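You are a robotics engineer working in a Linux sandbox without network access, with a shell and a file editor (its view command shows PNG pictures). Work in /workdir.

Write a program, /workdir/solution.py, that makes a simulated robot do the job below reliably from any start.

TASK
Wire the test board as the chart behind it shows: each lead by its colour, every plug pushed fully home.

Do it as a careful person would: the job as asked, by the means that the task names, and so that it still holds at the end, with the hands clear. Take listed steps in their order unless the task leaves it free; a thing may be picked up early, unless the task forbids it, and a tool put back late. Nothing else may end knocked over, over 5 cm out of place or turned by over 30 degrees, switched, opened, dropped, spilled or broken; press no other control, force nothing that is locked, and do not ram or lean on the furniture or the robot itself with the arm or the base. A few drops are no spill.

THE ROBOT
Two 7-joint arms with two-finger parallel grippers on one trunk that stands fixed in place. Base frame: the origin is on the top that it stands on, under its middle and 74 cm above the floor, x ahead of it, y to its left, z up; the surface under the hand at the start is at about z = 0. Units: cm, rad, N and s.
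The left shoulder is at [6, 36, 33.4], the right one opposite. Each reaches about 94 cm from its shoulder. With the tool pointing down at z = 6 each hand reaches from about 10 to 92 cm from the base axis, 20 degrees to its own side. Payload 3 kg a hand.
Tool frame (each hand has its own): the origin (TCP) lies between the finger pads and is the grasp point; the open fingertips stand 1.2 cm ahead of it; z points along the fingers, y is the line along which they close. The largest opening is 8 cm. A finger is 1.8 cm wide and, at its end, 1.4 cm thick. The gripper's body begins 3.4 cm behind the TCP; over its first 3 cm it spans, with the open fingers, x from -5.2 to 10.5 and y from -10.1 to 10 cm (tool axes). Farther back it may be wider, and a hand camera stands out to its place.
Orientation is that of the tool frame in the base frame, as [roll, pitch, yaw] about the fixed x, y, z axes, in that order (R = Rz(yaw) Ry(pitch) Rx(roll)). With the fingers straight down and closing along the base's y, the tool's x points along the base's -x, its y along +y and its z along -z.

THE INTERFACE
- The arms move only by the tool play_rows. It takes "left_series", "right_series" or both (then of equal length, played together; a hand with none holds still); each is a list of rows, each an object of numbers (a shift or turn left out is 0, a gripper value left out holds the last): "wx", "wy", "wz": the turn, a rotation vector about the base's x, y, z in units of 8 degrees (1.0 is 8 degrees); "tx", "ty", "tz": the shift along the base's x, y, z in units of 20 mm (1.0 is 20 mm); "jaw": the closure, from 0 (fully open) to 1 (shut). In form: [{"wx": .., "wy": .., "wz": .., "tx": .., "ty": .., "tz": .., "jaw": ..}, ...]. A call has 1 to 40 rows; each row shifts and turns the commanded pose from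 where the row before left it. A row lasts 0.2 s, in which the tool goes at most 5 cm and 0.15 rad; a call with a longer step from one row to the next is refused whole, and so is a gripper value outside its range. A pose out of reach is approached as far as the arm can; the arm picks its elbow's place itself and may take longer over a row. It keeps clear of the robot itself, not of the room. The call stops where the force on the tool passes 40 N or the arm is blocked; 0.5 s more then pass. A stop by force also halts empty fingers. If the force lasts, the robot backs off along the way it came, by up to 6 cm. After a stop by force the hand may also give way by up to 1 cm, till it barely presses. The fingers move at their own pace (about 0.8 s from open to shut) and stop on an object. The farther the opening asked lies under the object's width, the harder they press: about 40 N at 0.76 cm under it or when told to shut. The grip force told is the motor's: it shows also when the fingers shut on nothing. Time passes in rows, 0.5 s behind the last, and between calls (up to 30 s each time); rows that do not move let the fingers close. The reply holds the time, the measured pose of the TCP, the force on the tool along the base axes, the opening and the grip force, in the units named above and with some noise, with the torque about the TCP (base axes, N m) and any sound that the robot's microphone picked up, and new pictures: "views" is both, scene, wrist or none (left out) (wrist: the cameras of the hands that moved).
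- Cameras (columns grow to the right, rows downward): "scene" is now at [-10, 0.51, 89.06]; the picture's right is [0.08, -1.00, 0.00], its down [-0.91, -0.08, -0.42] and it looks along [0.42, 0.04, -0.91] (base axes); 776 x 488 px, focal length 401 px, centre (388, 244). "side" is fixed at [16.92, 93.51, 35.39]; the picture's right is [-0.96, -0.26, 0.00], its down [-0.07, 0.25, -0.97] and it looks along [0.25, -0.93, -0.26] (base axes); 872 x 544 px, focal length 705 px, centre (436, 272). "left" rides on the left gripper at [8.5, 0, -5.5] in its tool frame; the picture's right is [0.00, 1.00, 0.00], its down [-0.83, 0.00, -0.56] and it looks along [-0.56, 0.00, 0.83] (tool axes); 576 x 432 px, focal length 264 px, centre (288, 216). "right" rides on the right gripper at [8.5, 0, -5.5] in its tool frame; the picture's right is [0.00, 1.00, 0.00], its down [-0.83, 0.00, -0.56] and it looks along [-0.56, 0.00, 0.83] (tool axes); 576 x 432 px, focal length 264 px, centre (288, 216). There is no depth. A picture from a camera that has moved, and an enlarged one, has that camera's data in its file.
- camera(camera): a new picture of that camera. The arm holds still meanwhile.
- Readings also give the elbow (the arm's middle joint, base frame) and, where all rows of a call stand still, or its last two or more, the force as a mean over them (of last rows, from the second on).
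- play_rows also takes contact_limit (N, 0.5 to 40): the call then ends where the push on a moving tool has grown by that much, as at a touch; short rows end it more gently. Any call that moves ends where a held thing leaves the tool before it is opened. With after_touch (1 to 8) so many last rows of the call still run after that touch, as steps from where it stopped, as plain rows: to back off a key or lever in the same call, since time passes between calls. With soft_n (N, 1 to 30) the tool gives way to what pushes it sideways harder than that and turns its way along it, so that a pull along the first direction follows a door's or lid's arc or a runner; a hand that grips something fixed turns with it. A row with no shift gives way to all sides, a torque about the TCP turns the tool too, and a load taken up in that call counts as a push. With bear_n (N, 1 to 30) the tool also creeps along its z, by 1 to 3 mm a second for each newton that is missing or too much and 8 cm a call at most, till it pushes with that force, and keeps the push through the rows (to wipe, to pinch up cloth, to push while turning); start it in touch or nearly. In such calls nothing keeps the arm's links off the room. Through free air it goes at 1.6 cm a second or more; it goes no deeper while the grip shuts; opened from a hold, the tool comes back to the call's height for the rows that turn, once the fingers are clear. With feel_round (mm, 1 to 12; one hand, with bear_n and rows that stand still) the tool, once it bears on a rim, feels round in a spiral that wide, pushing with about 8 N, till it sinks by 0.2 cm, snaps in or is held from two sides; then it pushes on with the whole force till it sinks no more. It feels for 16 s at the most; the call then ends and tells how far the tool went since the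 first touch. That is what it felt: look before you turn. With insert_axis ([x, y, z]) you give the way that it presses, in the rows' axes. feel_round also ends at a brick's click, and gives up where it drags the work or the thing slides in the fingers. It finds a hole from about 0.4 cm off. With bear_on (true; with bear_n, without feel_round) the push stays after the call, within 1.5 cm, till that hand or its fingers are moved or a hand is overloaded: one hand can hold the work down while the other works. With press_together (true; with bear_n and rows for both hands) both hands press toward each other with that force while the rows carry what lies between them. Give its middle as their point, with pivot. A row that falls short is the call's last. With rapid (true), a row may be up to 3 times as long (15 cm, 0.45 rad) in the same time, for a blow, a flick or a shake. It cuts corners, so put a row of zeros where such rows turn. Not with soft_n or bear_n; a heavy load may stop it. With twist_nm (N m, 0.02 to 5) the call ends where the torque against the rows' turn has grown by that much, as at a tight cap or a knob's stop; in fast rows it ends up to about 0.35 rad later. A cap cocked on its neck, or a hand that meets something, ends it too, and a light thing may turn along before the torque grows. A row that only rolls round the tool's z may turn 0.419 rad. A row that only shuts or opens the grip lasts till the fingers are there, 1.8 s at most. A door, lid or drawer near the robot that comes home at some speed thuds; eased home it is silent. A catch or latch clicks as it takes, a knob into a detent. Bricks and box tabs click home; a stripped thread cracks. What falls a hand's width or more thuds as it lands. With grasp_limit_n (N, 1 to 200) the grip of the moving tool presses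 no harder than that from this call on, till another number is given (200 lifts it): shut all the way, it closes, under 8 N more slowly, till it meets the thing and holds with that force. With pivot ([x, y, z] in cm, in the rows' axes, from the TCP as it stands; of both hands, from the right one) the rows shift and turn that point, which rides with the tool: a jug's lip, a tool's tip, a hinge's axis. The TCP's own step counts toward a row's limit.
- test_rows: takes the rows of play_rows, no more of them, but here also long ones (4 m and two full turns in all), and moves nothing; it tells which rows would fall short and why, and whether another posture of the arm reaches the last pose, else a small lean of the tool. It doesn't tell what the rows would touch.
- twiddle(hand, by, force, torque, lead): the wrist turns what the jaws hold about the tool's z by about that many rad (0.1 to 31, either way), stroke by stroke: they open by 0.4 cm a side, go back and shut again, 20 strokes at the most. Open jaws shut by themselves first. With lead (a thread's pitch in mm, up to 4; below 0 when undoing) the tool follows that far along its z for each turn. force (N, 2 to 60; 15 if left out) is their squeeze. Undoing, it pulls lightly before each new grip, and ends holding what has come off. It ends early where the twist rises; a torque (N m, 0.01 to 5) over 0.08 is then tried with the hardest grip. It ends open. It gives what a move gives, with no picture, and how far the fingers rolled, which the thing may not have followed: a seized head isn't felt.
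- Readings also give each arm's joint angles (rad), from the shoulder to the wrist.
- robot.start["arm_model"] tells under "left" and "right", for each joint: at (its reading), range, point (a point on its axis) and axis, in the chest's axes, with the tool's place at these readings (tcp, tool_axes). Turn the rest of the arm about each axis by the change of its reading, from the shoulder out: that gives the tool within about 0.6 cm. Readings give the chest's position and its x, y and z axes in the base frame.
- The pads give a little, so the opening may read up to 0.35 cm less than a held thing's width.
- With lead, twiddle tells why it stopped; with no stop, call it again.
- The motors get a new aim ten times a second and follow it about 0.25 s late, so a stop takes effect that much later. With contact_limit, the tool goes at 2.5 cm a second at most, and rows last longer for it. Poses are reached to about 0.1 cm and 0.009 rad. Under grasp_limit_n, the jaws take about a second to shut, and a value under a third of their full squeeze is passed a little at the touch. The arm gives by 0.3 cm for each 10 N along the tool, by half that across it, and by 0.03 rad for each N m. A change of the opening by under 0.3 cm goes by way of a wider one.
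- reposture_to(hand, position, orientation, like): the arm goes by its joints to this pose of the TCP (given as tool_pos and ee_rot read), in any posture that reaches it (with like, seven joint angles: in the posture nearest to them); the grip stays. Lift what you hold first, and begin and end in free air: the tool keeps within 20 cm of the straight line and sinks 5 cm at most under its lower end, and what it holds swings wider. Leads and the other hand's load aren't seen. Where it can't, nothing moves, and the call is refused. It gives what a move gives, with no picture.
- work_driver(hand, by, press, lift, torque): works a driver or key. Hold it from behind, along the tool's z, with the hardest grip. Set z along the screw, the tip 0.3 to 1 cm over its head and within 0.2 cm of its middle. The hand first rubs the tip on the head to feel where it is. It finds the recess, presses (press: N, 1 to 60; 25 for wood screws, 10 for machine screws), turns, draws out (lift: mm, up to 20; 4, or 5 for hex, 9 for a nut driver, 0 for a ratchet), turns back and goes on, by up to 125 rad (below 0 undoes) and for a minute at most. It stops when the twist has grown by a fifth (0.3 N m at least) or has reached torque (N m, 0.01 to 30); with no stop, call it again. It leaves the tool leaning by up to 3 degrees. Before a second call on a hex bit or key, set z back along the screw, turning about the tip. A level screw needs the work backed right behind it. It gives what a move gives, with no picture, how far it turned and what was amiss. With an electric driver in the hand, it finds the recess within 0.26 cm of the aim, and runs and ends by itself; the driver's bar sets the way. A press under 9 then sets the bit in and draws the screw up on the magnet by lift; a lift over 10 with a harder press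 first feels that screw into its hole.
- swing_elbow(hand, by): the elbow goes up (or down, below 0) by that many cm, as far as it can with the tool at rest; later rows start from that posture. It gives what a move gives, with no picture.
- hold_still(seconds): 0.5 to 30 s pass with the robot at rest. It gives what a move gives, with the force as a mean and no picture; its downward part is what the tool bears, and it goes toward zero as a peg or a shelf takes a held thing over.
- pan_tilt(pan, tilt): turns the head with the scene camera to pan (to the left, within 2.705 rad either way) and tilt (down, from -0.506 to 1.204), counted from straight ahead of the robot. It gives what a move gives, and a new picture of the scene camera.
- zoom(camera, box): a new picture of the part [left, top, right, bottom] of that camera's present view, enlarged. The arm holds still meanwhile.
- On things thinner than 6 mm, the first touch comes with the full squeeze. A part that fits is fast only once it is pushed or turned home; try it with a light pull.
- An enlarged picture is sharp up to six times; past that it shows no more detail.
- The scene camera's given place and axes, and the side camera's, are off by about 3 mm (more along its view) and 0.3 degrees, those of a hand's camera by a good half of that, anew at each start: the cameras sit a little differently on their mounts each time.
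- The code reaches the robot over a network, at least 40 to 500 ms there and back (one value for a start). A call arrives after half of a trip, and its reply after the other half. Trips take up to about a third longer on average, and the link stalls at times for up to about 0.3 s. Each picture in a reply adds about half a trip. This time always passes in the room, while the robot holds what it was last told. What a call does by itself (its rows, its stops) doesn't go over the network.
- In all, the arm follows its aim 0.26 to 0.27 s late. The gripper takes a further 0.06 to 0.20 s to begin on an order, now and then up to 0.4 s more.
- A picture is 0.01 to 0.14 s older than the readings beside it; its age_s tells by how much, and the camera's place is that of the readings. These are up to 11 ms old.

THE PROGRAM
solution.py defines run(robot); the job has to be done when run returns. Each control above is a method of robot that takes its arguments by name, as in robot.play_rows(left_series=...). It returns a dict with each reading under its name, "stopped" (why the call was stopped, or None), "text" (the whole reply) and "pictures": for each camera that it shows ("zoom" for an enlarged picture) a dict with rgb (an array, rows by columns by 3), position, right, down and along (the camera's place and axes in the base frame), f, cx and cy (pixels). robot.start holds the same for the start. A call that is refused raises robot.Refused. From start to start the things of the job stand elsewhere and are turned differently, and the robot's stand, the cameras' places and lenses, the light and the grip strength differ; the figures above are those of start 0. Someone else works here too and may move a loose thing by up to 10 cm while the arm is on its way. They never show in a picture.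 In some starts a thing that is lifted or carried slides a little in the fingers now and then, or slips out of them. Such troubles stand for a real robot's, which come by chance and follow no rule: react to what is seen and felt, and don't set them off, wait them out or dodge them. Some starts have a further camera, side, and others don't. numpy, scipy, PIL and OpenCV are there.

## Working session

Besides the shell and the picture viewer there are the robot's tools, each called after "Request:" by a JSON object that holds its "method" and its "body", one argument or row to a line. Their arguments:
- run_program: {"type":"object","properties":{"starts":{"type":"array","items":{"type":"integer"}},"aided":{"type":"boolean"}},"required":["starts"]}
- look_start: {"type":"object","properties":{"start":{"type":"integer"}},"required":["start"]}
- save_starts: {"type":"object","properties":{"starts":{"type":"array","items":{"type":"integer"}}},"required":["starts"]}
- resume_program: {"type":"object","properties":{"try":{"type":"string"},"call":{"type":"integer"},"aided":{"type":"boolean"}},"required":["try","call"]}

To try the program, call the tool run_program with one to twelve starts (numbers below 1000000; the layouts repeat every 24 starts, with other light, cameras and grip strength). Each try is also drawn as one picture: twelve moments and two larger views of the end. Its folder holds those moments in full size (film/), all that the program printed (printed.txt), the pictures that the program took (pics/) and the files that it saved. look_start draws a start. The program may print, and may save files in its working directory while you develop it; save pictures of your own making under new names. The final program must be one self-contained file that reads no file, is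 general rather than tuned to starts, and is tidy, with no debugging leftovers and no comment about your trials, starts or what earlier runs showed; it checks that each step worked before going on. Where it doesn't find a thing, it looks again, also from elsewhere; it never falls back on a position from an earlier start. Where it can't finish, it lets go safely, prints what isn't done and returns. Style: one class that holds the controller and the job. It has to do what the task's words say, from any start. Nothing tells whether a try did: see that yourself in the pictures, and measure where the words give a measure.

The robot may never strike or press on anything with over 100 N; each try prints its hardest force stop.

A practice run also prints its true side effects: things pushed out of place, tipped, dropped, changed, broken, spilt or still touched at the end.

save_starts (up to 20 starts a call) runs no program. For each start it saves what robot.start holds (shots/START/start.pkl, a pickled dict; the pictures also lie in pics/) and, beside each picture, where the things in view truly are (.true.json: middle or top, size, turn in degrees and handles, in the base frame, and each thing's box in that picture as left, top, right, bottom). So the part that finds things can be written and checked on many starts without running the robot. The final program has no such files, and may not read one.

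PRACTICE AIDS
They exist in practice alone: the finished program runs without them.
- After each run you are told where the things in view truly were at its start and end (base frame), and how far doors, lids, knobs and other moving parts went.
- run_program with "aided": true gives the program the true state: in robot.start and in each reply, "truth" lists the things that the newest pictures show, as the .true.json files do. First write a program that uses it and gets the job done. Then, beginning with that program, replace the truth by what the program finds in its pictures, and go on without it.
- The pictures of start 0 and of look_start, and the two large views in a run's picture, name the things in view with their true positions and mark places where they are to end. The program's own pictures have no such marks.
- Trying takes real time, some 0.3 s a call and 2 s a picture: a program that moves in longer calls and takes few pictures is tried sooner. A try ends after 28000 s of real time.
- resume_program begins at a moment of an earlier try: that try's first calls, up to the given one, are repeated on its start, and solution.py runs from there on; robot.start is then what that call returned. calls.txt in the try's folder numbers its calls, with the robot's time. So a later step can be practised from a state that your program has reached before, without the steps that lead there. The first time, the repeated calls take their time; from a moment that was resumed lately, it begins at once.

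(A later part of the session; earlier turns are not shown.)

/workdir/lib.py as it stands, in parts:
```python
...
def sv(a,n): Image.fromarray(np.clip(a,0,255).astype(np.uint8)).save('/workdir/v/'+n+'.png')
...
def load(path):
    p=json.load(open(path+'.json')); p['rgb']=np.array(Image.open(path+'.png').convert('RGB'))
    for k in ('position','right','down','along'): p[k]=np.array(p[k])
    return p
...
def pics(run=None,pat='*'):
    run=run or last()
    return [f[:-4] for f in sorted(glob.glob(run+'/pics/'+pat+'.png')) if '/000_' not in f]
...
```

View /workdir/v/a.png

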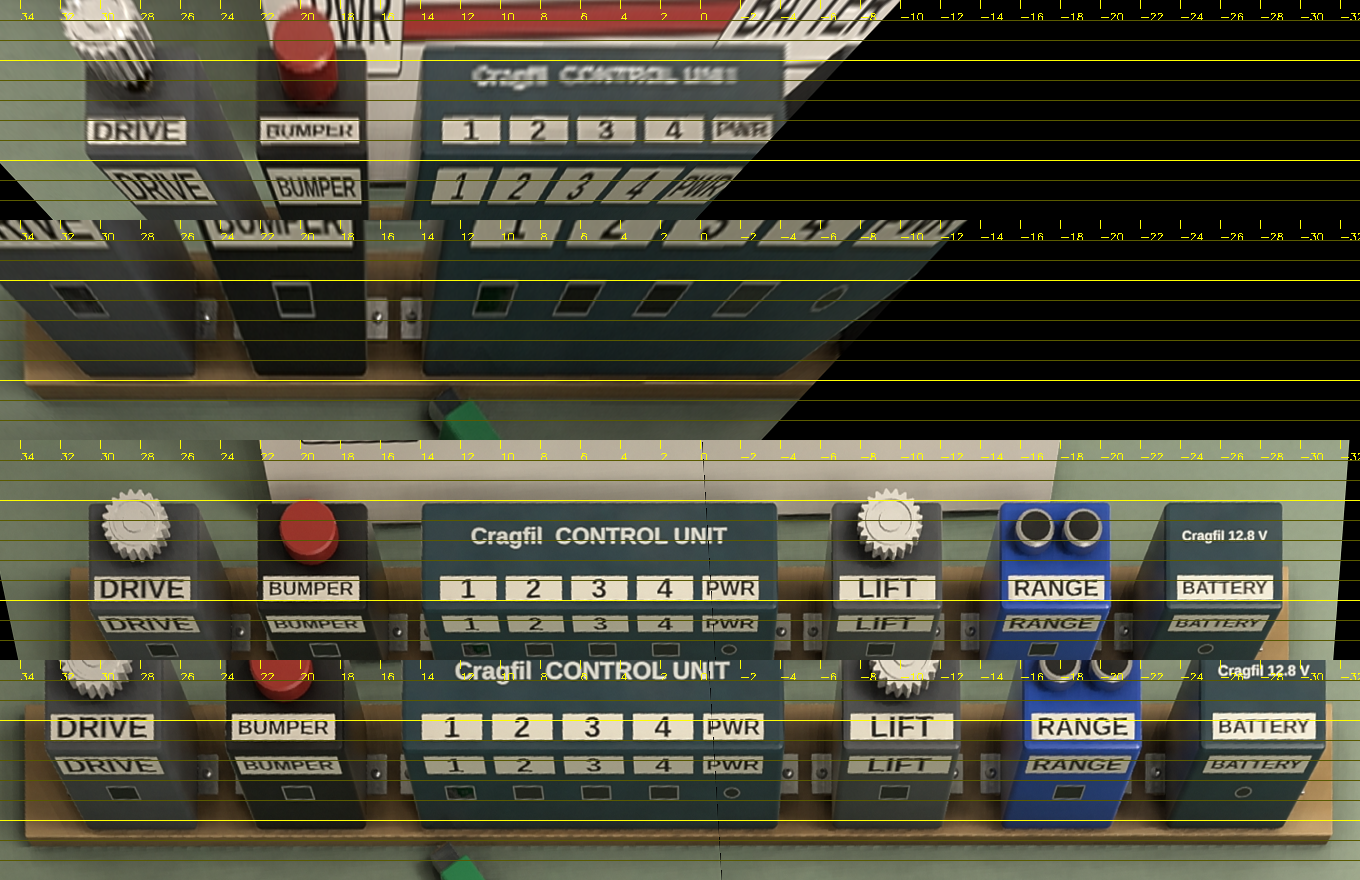

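```bash
cd /workdir; mkdir -p src; cat > src/10_head.py <<'E'
"""Wires the test board as the chart behind it shows.

The head camera reads the chart and the sockets' labels and maps the leads on the table.
The hand cameras measure the sockets and each plug, on the table and in the fingers.
Lengths are in cm, angles in rad, forces in N.
"""
from types import SimpleNamespace

import cv2
import numpy as np
from scipy.optimize import least_squares, linear_sum_assignment
from scipy.spatial.transform import Rotation

HANDS = ("left", "right")
UP = np.array([0.0, 0.0, 1.0])
TOOL_DOWN = np.diag([-1.0, 1.0, -1.0])

# Colours as (log R/G, log B/G), counted from the table's own, which cancels a camera's cast.
TINTS = {"red": (1.05, 0.04), "yellow": (0.28, -1.35), "green": (-0.77, -0.31),
         "blue": (-0.41, 0.74), "white": (0.11, 0.09)}
WOOD = (0.45, -0.36)

# A plug's own axes: x toward its tip, z up; the origin is the middle of its body.
BODY = np.array([1.4, 0.85, 0.75])      # half sizes
BEVEL = 0.16
BOOT_END = 2.4                          # behind the origin
TIP_LENGTH = {"square": 1.28, "round": 1.0}

# The board's own axes: depth into its front, across to the left, up.
SOCKET_Z, DEVICE_TOP, KNOB_TOP, PLANK_TOP = 4.0, 7.0, 8.4, 1.0
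LABEL_DEPTH, PLANK_LIP = 1.0, 0.5
OUTLINE = {"square": (1.34, 0.95), "round": (0.72, 0.72)}

# The map of the table: a view from straight above.
MAP_X, MAP_Y, MAP_SCALE = (8.0, 58.0), (-64.0, 64.0), 10

E
cat > src/20_vision.py <<'E'

# ---------------------------------------------------------------- geometry

def wrap(angle):
    return (angle + np.pi) % (2 * np.pi) - np.pi


def heading(yaw):
    return np.array([np.cos(yaw), np.sin(yaw), 0.0])


def turned(yaw, rise=0.0, roll=0.0):
    """Axes whose x points along yaw and is raised by rise."""
    angles = np.stack(np.broadcast_arrays(roll, -np.asarray(rise), yaw), -1)
    return Rotation.from_euler("xyz", angles).as_matrix()


def tool_axes(yaw, lean=0.0):
    """Fingers down, their tips leaning along yaw, the camera trailing."""
    return turned(yaw, lean) @ TOOL_DOWN


def project(pic, points):
    rel = np.asarray(points, float) - pic["position"]
    depth = np.maximum(rel @ pic["along"], 1e-3)
    return np.stack([pic["cx"] + pic["f"] * (rel @ pic["right"]) / depth,
                     pic["cy"] + pic["f"] * (rel @ pic["down"]) / depth], -1)


def on_plane(pic, pixels, point, normal):
    """Where the rays of these pixels meet a plane."""
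    pixels = np.asarray(pixels, float)
    rays = (pic["along"] + (pixels[..., :1] - pic["cx"]) / pic["f"] * pic["right"]
            + (pixels[..., 1:] - pic["cy"]) / pic["f"] * pic["down"])
    reach = (point - pic["position"]) @ normal / (rays @ normal + 1e-12)
    return pic["position"] + reach[..., None] * rays


def sample(image, pixels, outside=0.0):
    """The image's values at pixel positions given as an array of rows by columns by 2."""
    pixels = (np.clip(pixels, -1e4, 1e4) - 0.5).astype(np.float32)
    return cv2.remap(image, pixels[..., 0], pixels[..., 1], cv2.INTER_LINEAR,
                     borderMode=cv2.BORDER_CONSTANT, borderValue=(outside,) * 3)


def map_pixels(points):
    points = np.asarray(points, float)
    return np.stack([MAP_Y[1] - points[..., 1], MAP_X[1] - points[..., 0]], -1) * MAP_SCALE


def map_points(z):
    xs = MAP_X[1] - (np.arange((MAP_X[1] - MAP_X[0]) * MAP_SCALE) + 0.5) / MAP_SCALE
    ys = MAP_Y[1] - (np.arange((MAP_Y[1] - MAP_Y[0]) * MAP_SCALE) + 0.5) / MAP_SCALE
    x, y = np.meshgrid(xs, ys, indexing="ij")
    return np.stack([x, y, np.full_like(x, z)], -1)


def lattice(xs, ys, z=0.0):
    """The points of a level grid, as a list."""
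    return np.array([(x, y, z) for x in xs for y in ys], float)


# ---------------------------------------------------------------- colours

def ramp(value, low, high):
    return np.clip((value - low) / (high - low), 0, 1)


def table_shade(pic):
    """The log colour of the table in front of the board."""
    spots = lattice(np.arange(20, 42, 0.7), np.arange(-34, 34, 0.7))
    colours = sample(pic["rgb"].astype(np.float32), project(pic, spots)[None], np.nan)[0]
    return np.nanmedian(np.log(colours + 4), 0)


def tints(rgb, shade):
    """Per pixel: log R/G, log B/G and log brightness, each less the table's."""
    log = np.log(np.asarray(rgb, np.float32) + 4) - shade.astype(np.float32)
    return np.stack([log[..., 0] - log[..., 1], log[..., 2] - log[..., 1], log.mean(-1)], -1)


def likeness(tint, target):
    """From 0 to 1: how well each pixel matches a colour, in any light."""
    size = np.hypot(*target)
    along = (tint[..., 0] * target[0] + tint[..., 1] * target[1]) / size
    aside = np.abs(tint[..., 0] * target[1] - tint[..., 1] * target[0]) / size
    if size < 0.2:
        match = ramp(along, 0.03, 0.09) * ramp(along, 0.34, 0.24) * ramp(aside, 0.17, 0.1)
    else:
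        match = ramp(along, 0.2 * size, 0.6 * size) * ramp(aside - 0.25 * along, 0.18, 0.08)
    return match.astype(np.float32)


# ---------------------------------------------------------------- chart and labels

def lettering(rgb, corners):
    """The word inside a light quadrilateral, scaled to a standard size, and its shape."""
    corners = np.float32(corners)
    width = np.linalg.norm(corners[1] - corners[0]) / np.linalg.norm(corners[3] - corners[0])
    size = (int(60 * width), 60)
    frame = np.float32([(0, 0), (size[0], 0), size, (0, size[1])])
    grey = cv2.warpPerspective(cv2.cvtColor(rgb, cv2.COLOR_RGB2GRAY),
                               cv2.getPerspectiveTransform(corners, frame), size)[5:-5, 4:-4]
    paper, dark = np.percentile(grey, 80), np.percentile(grey, 2)
    ink = ramp(grey.astype(np.float32), paper, min(dark, paper - 10))
    rows = np.flatnonzero((ink > 0.6).sum(1) >= 3)
    columns = np.flatnonzero((ink[6:-6] > 0.6).sum(0) >= 3)
    if len(rows) < 8 or len(columns) < 4:
        return None
    ink = ink[rows[0]:rows[-1] + 1, columns[0]:columns[-1] + 1].astype(np.float32)
    word = cv2.GaussianBlur(cv2.resize(ink, (72, 20), interpolation=cv2.INTER_AREA), (0, 0), 1.3)
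    word = (word - word.mean()).ravel()
    return SimpleNamespace(ink=word / np.linalg.norm(word), shape=np.log(ink.shape[1] / ink.shape[0]))


def same_word(one, other):
    return float(one.ink @ other.ink) - 0.3 * max(0.0, abs(one.shape - other.shape) - 0.2)


def quadrilaterals(mask, least_area, most_area):
    """Corners, clockwise from the top left, of the four-sided patches of a mask."""
    count, parts, stats, _ = cv2.connectedComponentsWithStats(mask.astype(np.uint8), connectivity=4)
    found = []
    for index in range(1, count):
        left, top, width, height, area = stats[index]
        inside = 0 < left < mask.shape[1] - width and 0 < top < mask.shape[0] - height
        if not inside or not 0.4 * least_area < area < most_area or width > 8 * height:
            continue
        rows, columns = np.nonzero(parts[top:top + height, left:left + width] == index)
        hull = cv2.convexHull(np.stack([columns + left, rows + top], 1).astype(np.float32))[:, 0]
        corners = hull[np.argmax(hull @ np.array([(-1, 1, 1, -1), (-1, -1, 1, 1)]), 0)]
        hull_area = cv2.contourArea(hull)
        if least_area < hull_area < min(most_area, 1.15 * cv2.contourArea(corners)):
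            found.append(corners)
    return found


def read_chart(pic):
    """The chart's rows, each a colour with the two words that it joins."""
    rgb = pic["rgb"]
    grey = cv2.GaussianBlur(cv2.cvtColor(rgb, cv2.COLOR_RGB2GRAY), (0, 0), 0.6).astype(np.float32)
    paper = cv2.morphologyEx(grey, cv2.MORPH_CLOSE, np.ones((15, 15), np.uint8))
    light = (grey > 0.86 * paper) & (grey > 0.75 * np.median(grey))
    boxes = [(box, lettering(rgb, box)) for box in quadrilaterals(light, 1100, 9000)]
    boxes = [(box, word) for box, word in boxes if word and np.ptp(box[:, 1]) > 20]
    rows = []
    for box, word in boxes:
        start, height = box[1:3].mean(0), np.ptp(box[:, 1])
        for other, other_word in boxes:
            span = other[[0, 3]].mean(0) - start
            if span[0] < 3 * height or abs(span[1]) > 0.5 * height:
                continue
            band = start + np.linspace(0.15, 0.85, 15)[None, :, None] * span + 0.5
            beside = band + (0, 0.38 * height)
            colour, blank = (np.median(np.log(sample(rgb, line)[0] + 4.0), 0) for line in (band, beside))
            tint = tints(np.exp(colour) - 4, blank)[:2] + TINTS["white"]
            name = min(TINTS, key=lambda name: np.linalg.norm(tint - TINTS[name]))
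            rows.append(SimpleNamespace(colour=name, words=(word, other_word)))
    return rows


def find_plank(pic, shade):
    """The two ends of the front of the board's wooden plank, left first."""
    points = map_points(PLANK_TOP / 2)
    wood = likeness(tints(sample(pic["rgb"], project(pic, points)), shade), WOOD) > 0.5
    wood = cv2.morphologyEx(wood.astype(np.uint8), cv2.MORPH_OPEN, np.ones((1, 15), np.uint8))
    wood = cv2.morphologyEx(wood, cv2.MORPH_CLOSE, np.ones((1, 81), np.uint8))
    count, parts, stats, _ = cv2.connectedComponentsWithStats(wood)
    if count < 2:
        return None
    index = 1 + np.argmax(stats[1:, cv2.CC_STAT_WIDTH])
    if stats[index, cv2.CC_STAT_WIDTH] < 45 * MAP_SCALE:
        return None
    plank = points[parts == index]
    return [plank[np.abs(plank[:, 1] - end) < 6].min(0) * (1, 0, 0) + (0, end, 0)
            for end in (plank[:, 1].max(), plank[:, 1].min())]


def read_labels(pic, middle):
    """The labels on the devices' tops about this point: their places and words."""
    scale = 25
    ahead, across = np.meshgrid(-np.arange(-5, 4, 1 / scale), -np.arange(-26, 26, 1 / scale), indexing="ij")
    points = np.stack([middle[0] + ahead, middle[1] + across, np.full_like(ahead, DEVICE_TOP)], -1)
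    pixels = project(pic, points)
    rgb = sample(pic["rgb"], pixels)
    white = rgb.min(2).astype(np.float32)
    light = white > 0.62 * cv2.dilate(cv2.blur(white, (5, 5)), np.ones((scale, scale), np.uint8))
    light &= white > 0.55 * np.percentile(white, 97)
    labels = []
    for box in quadrilaterals(light, 2.2 * scale ** 2, 7.5 * scale ** 2):
        column, row = np.round(box.mean(0)).astype(int)
        width, height = (np.linalg.norm(box[k] - box[0]) / scale for k in (1, 3))
        whole = 12 < pixels[row, [int(box[0, 0]), int(box[1, 0])], 0].min() and \
            pixels[row, int(box[1, 0]), 0] < pic["rgb"].shape[1] - 12
        word = lettering(rgb, box)
        if whole and word and 1.0 < height < 1.5 and 2.3 < width < 5.4:
            labels.append(SimpleNamespace(place=points[row, column], word=word))
    return labels


def find_outline(pic, centre, yaw, shape, window):
    """The pixel at the middle of a socket's bright outline near centre, and its contrast."""
    scale, half = 40, 1.0
    steps = np.arange(-round((window + half) * scale), round((window + half) * scale) + 1) / scale
    across = turned(yaw)[:, 1]
    points = centre + steps[None, :, None] * across + steps[:, None, None] * UP
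    grey = sample(np.log(pic["rgb"].mean(2, dtype=np.float32) + 10), project(pic, points), 4.0)
    offsets = np.abs(np.arange(-half * scale, half * scale + 1) / scale)
    z, y = np.meshgrid(offsets, offsets, indexing="ij")
    width, height = OUTLINE[shape]
    off_line = np.hypot(y, z) - width / 2 if shape == "round" else np.maximum(y - width / 2, z - height / 2)
    line, margin = np.exp(-(off_line / 0.06) ** 2), np.exp(-(off_line / 0.16) ** 2)
    kernel = (line / line.sum() - margin / margin.sum()).astype(np.float32)
    ridge = np.minimum(cv2.morphologyEx(grey, cv2.MORPH_TOPHAT, np.ones((11, 11), np.uint8)), 0.45)
    response = cv2.matchTemplate(ridge, kernel, cv2.TM_CCORR)
    peak = np.unravel_index(np.argmax(response), response.shape)
    near = np.maximum(response - 0.75 * response[peak], 0)
    rows, columns = np.indices(response.shape)
    near *= np.hypot(rows - peak[0], columns - peak[1]) < 6
    if near.sum() <= 0:
        return None, 0.0
    shift = [(near * index).sum() / near.sum() / scale - window for index in (rows, columns)]
    return project(pic, centre + shift[0] * UP + shift[1] * across), float(response[peak])


# ---------------------------------------------------------------- plugs and cables

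def colour_maps(views, shade):
    """For each colour, where on the table's map it shows. A view is a picture and its rows in use."""
    points = map_points(0.7)
    tint = np.zeros(points.shape, np.float32)
    seen = np.zeros(points.shape[:2], np.float32)
    for pic, rows in views:
        pixels = project(pic, points)
        margin = np.minimum(pixels, (pic["rgb"].shape[1], rows) - pixels).min(-1)
        better = margin > np.maximum(seen, 1.5)
        rgb = cv2.GaussianBlur(pic["rgb"].astype(np.float32), (0, 0), 0.6)
        tint[better], seen[better] = tints(sample(rgb, pixels), shade)[better], margin[better]
    maps = {name: likeness(tint, target) for name, target in TINTS.items()}
    bright = np.where(seen > 0, tint[..., 2], 9).astype(np.float32)
    coloured = cv2.dilate(sum(maps[name] for name in maps if name != "white"), np.ones((5, 5), np.uint8)) > 0.3
    ground = cv2.erode(np.where(coloured, 9, cv2.medianBlur(bright, 5)).astype(np.float32), np.ones((29, 29), np.uint8))
    ground = cv2.dilate(np.where(ground > 8, -9, ground).astype(np.float32), np.ones((29, 29), np.uint8))
    maps["white"] *= ramp(bright - ground, 0.08, 0.22) * ramp(bright, -0.5, -0.3)
    return {name: (value * (seen > 0)).astype(np.float32) for name, value in maps.items()}


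def plug_pattern():
    """Spots round a plug seen from above, weighted by whether its colour belongs there."""
    groups = [(lattice(np.linspace(-1.15, 1.15, 6), np.linspace(-0.6, 0.6, 4)), 1.0),
              (lattice(np.linspace(-3.2, -1.7, 5), [0.0]), 0.35),
              (lattice(np.linspace(-1.2, 1.2, 5), [-1.35, 1.35]), -0.5),
              (lattice([-2.2, -2.6], [-0.8, 0.8]), -0.25),
              (lattice([2.1], [-0.8, 0.0, 0.8]), -0.1),
              (lattice([3.3, 3.8], [-0.2, 0.0, 0.2]), -0.2)]
    return (np.concatenate([spots for spots, _ in groups]),
            np.concatenate([np.full(len(spots), weight / len(spots)) for spots, weight in groups]))


def find_plugs(mask, colour):
    """The plugs in one colour's map, the clearest first."""
    thickness = cv2.distanceTransform((mask > 0.4).astype(np.uint8), cv2.DIST_L2, 5) / MAP_SCALE
    ridge = (thickness > 0.45) & (thickness > cv2.dilate(thickness, np.ones((5, 5), np.uint8)) - 0.12)
    centres = map_points(BODY[2])[ridge & (thickness < 2.0)]
    centres = centres[::1 + len(centres) // 1500]
    if not len(centres):
        return []
    spots, weights = plug_pattern()
    yaws = np.radians(np.arange(-180, 180, 4))
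    scores = np.stack([sample(mask, map_pixels(centres[:, None] + spots @ turned(yaw).T)) @ weights
                       for yaw in yaws], 1)
    plugs = []
    while scores.max() > 0.62:
        best, turn = np.unravel_index(np.argmax(scores), scores.shape)
        near = np.linalg.norm(centres - centres[best], axis=1) < 1.5
        share = np.maximum(scores - scores[best, turn] + 0.04, 0) * near[:, None]
        share *= np.abs(wrap(yaws - yaws[turn])) < 0.5
        plugs.append(SimpleNamespace(
            colour=colour, score=float(scores[best, turn]), centre=share.sum(1) @ centres / share.sum(),
            yaw=float(np.angle(share.sum(0) @ np.exp(1j * yaws)))))
        scores[near] = 0
    return plugs


def trace_cable(mask, plug, length):
    """Points every half cm along a plug's cable, from the boot on, with the yaw toward the plug."""
    point, yaw, missed, path = plug.centre - (BOOT_END - 0.5) * heading(plug.yaw), plug.yaw, 0, []
    bends = np.linspace(-0.4, 0.4, 17)
    while len(path) < 2 * length and missed < 5:
        ways = -np.stack([heading(yaw + bend) for bend in bends])
        ahead = point + ways[:, None] * np.linspace(0.4, 1.6, 5)[:, None]
        support = sample(mask, map_pixels(ahead)).mean(1)
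        best = np.argmax(support - 0.3 * bends ** 2)
        missed = missed + 1 if support[best] < 0.25 else 0
        point, yaw = point + 0.5 * ways[best], yaw + bends[best]
        path.append((point, yaw))
    return path[:len(path) - missed]


def box_edges(keep=lambda middle: True):
    """Spots on the edges of a plug's body, short of its bevel, and each edge's direction."""
    inner, spots, ways = BODY - BEVEL, [], []
    for axis in range(3):
        for one in (-1, 1):
            for other in (-1, 1):
                middle = np.roll([0, one, other], axis) * inner
                for step in np.linspace(-0.9, 0.9, 9 if axis == 0 else 6) if keep(middle) else ():
                    ways.append(np.eye(3)[axis])
                    spots.append(middle + step * inner * ways[-1])
    return np.array(spots), np.array(ways)


def outline_match(pic, match, centres, axes, edges, margin):
    """For each pose of a plug's body: how well its outline parts its colour from the rest."""
    spots, ways = edges
    eye = np.einsum("nji,nj->ni", axes, pic["position"] - centres)
    normals = np.cross(ways, eye[:, None] - spots)
    normals /= np.linalg.norm(normals, axis=-1, keepdims=True)
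    outward = np.sign(spots) * (1 - ways)
    normals *= np.sign((normals * outward).sum(-1, keepdims=True))
    on_rim = ramp((normals * outward + ways).min(-1), -0.06, 0.0)
    inside, outside = (
        sample(match, project(pic, centres[:, None] + (spots + reach * normals) @ axes.transpose(0, 2, 1)))
        for reach in (BEVEL - margin, BEVEL + margin))
    return ((inside - outside) * on_rim).sum(1) / np.maximum(on_rim.sum(1), 1)


def fit_plug(pic, match, poses, spread, edges):
    """The pose of a plug's body that best fits the picture, with its score from 0 to 1.

    poses turns rows of parameters into centres and axes; the search starts spread wide round zero.
    """
    random = np.random.default_rng(0)
    spread = np.asarray(spread, float)
    mean, scatter = np.zeros(len(spread)), np.eye(len(spread))
    for margin in (0.4, 0.3, 0.22, 0.16, 0.12, 0.09, 0.07, 0.05, 0.04, 0.04, 0.04):
        blur = 0.6 * margin * pic["f"] / np.linalg.norm(poses(mean[None] * spread)[0][0] - pic["position"])
        trials = random.multivariate_normal(mean, scatter, 700)
        scores = outline_match(pic, cv2.GaussianBlur(match, (0, 0), blur), *poses(trials * spread), edges, margin)
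        best = trials[np.argsort(scores - 0.002 * (trials ** 2).sum(1))[-50:]]
        mean, scatter = best.mean(0), 1.6 * np.cov(best.T) + 1e-5 * np.eye(len(spread))
    centres, axes = poses(mean[None] * spread)
    score = outline_match(pic, match, centres, axes, edges, 0.08)[0]
    return SimpleNamespace(centre=centres[0], axes=axes[0], values=mean * spread, score=float(score))

E
cat > t2.py <<'E'
from lib import *
exec(open('src/10_head.py').read()+open('src/20_vision.py').read())
import time
np.set_printoptions(precision=2,suppress=True,linewidth=200)
errs=[]
for s in range(1,13):
    f=pics('runs/008_start%d'%s);P=[load(g) for g in f]
    T=json.load(open(f'shots/{s}/pics/000_scene.true.json'))['things']
    sh=table_shade(P[0]);pl=find_plank(P[0],sh)
    rows=read_chart(P[1])
    mid=(pl[0]+pl[1])/2
    labs=[]
    for p,dy in((P[2],16),(P[3],-16)):
        for l in read_labels(p,mid+[1,dy,0]):
            if all(np.linalg.norm(l.place-o.place)>1.5 for o in labs): labs.append(l)
    labs.sort(key=lambda l:-l.place[1])
    M=np.array([[same_word(w,l.word) for l in labs] for r in rows for w in r.words])
    i,j=linear_sum_assignment(-M)
    M2=M.copy();M2[i,j]=-1
    print(s,*pl,''.join(r.colour[0] for r in rows),len(labs),j,M[i,j].min().round(2),(M[i,j]-M2.max(1)).min().round(2),(np.mean([l.place[0] for l in labs])-mid[0]).round(2))
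    t0=time.time()
    maps=colour_maps([(P[4],488),(P[5],488)],sh)
    pts=map_points(0)
    for c in maps:
        m=maps[c]*~((pts[...,0]>mid[0])&(pts[...,1]<pl[0][1]+1)&(pts[...,1]>pl[1][1]-1))
        got=find_plugs(m,c)
        for g in got:
            t=min([t for t in T if t['name']==c+' plug'],key=lambda t:np.linalg.norm(g.centre-t['centre']))
            e=np.r_[(g.centre-t['centre'])[:2],np.degrees(wrap(g.yaw-np.radians(t['yaw']+90))),g.score]
            errs.append(e)
            if len(got)!=2 or abs(e[2])>8 or np.hypot(*e[:2])>1.2: print('   ',c,len(got),g.centre,e)
        if len(got)<2: print('   missing',c)
    if s==6: sv(np.stack([maps['red']+maps['yellow']+maps['white'],maps['green']+maps['yellow']+maps['white'],maps['blue']+maps['white']],-1)*255,'a')
print(time.time()-t0,np.percentile(errs,[2,50,98],axis=0))
E
python3 t2.py
```

```text
Traceback (most recent call last):
  File "/workdir/t2.py", line 11, in <module>
    mid=(pl[0]+pl[1])/2
         ~~^^^
TypeError: 'NoneType' object is not subscriptable
```

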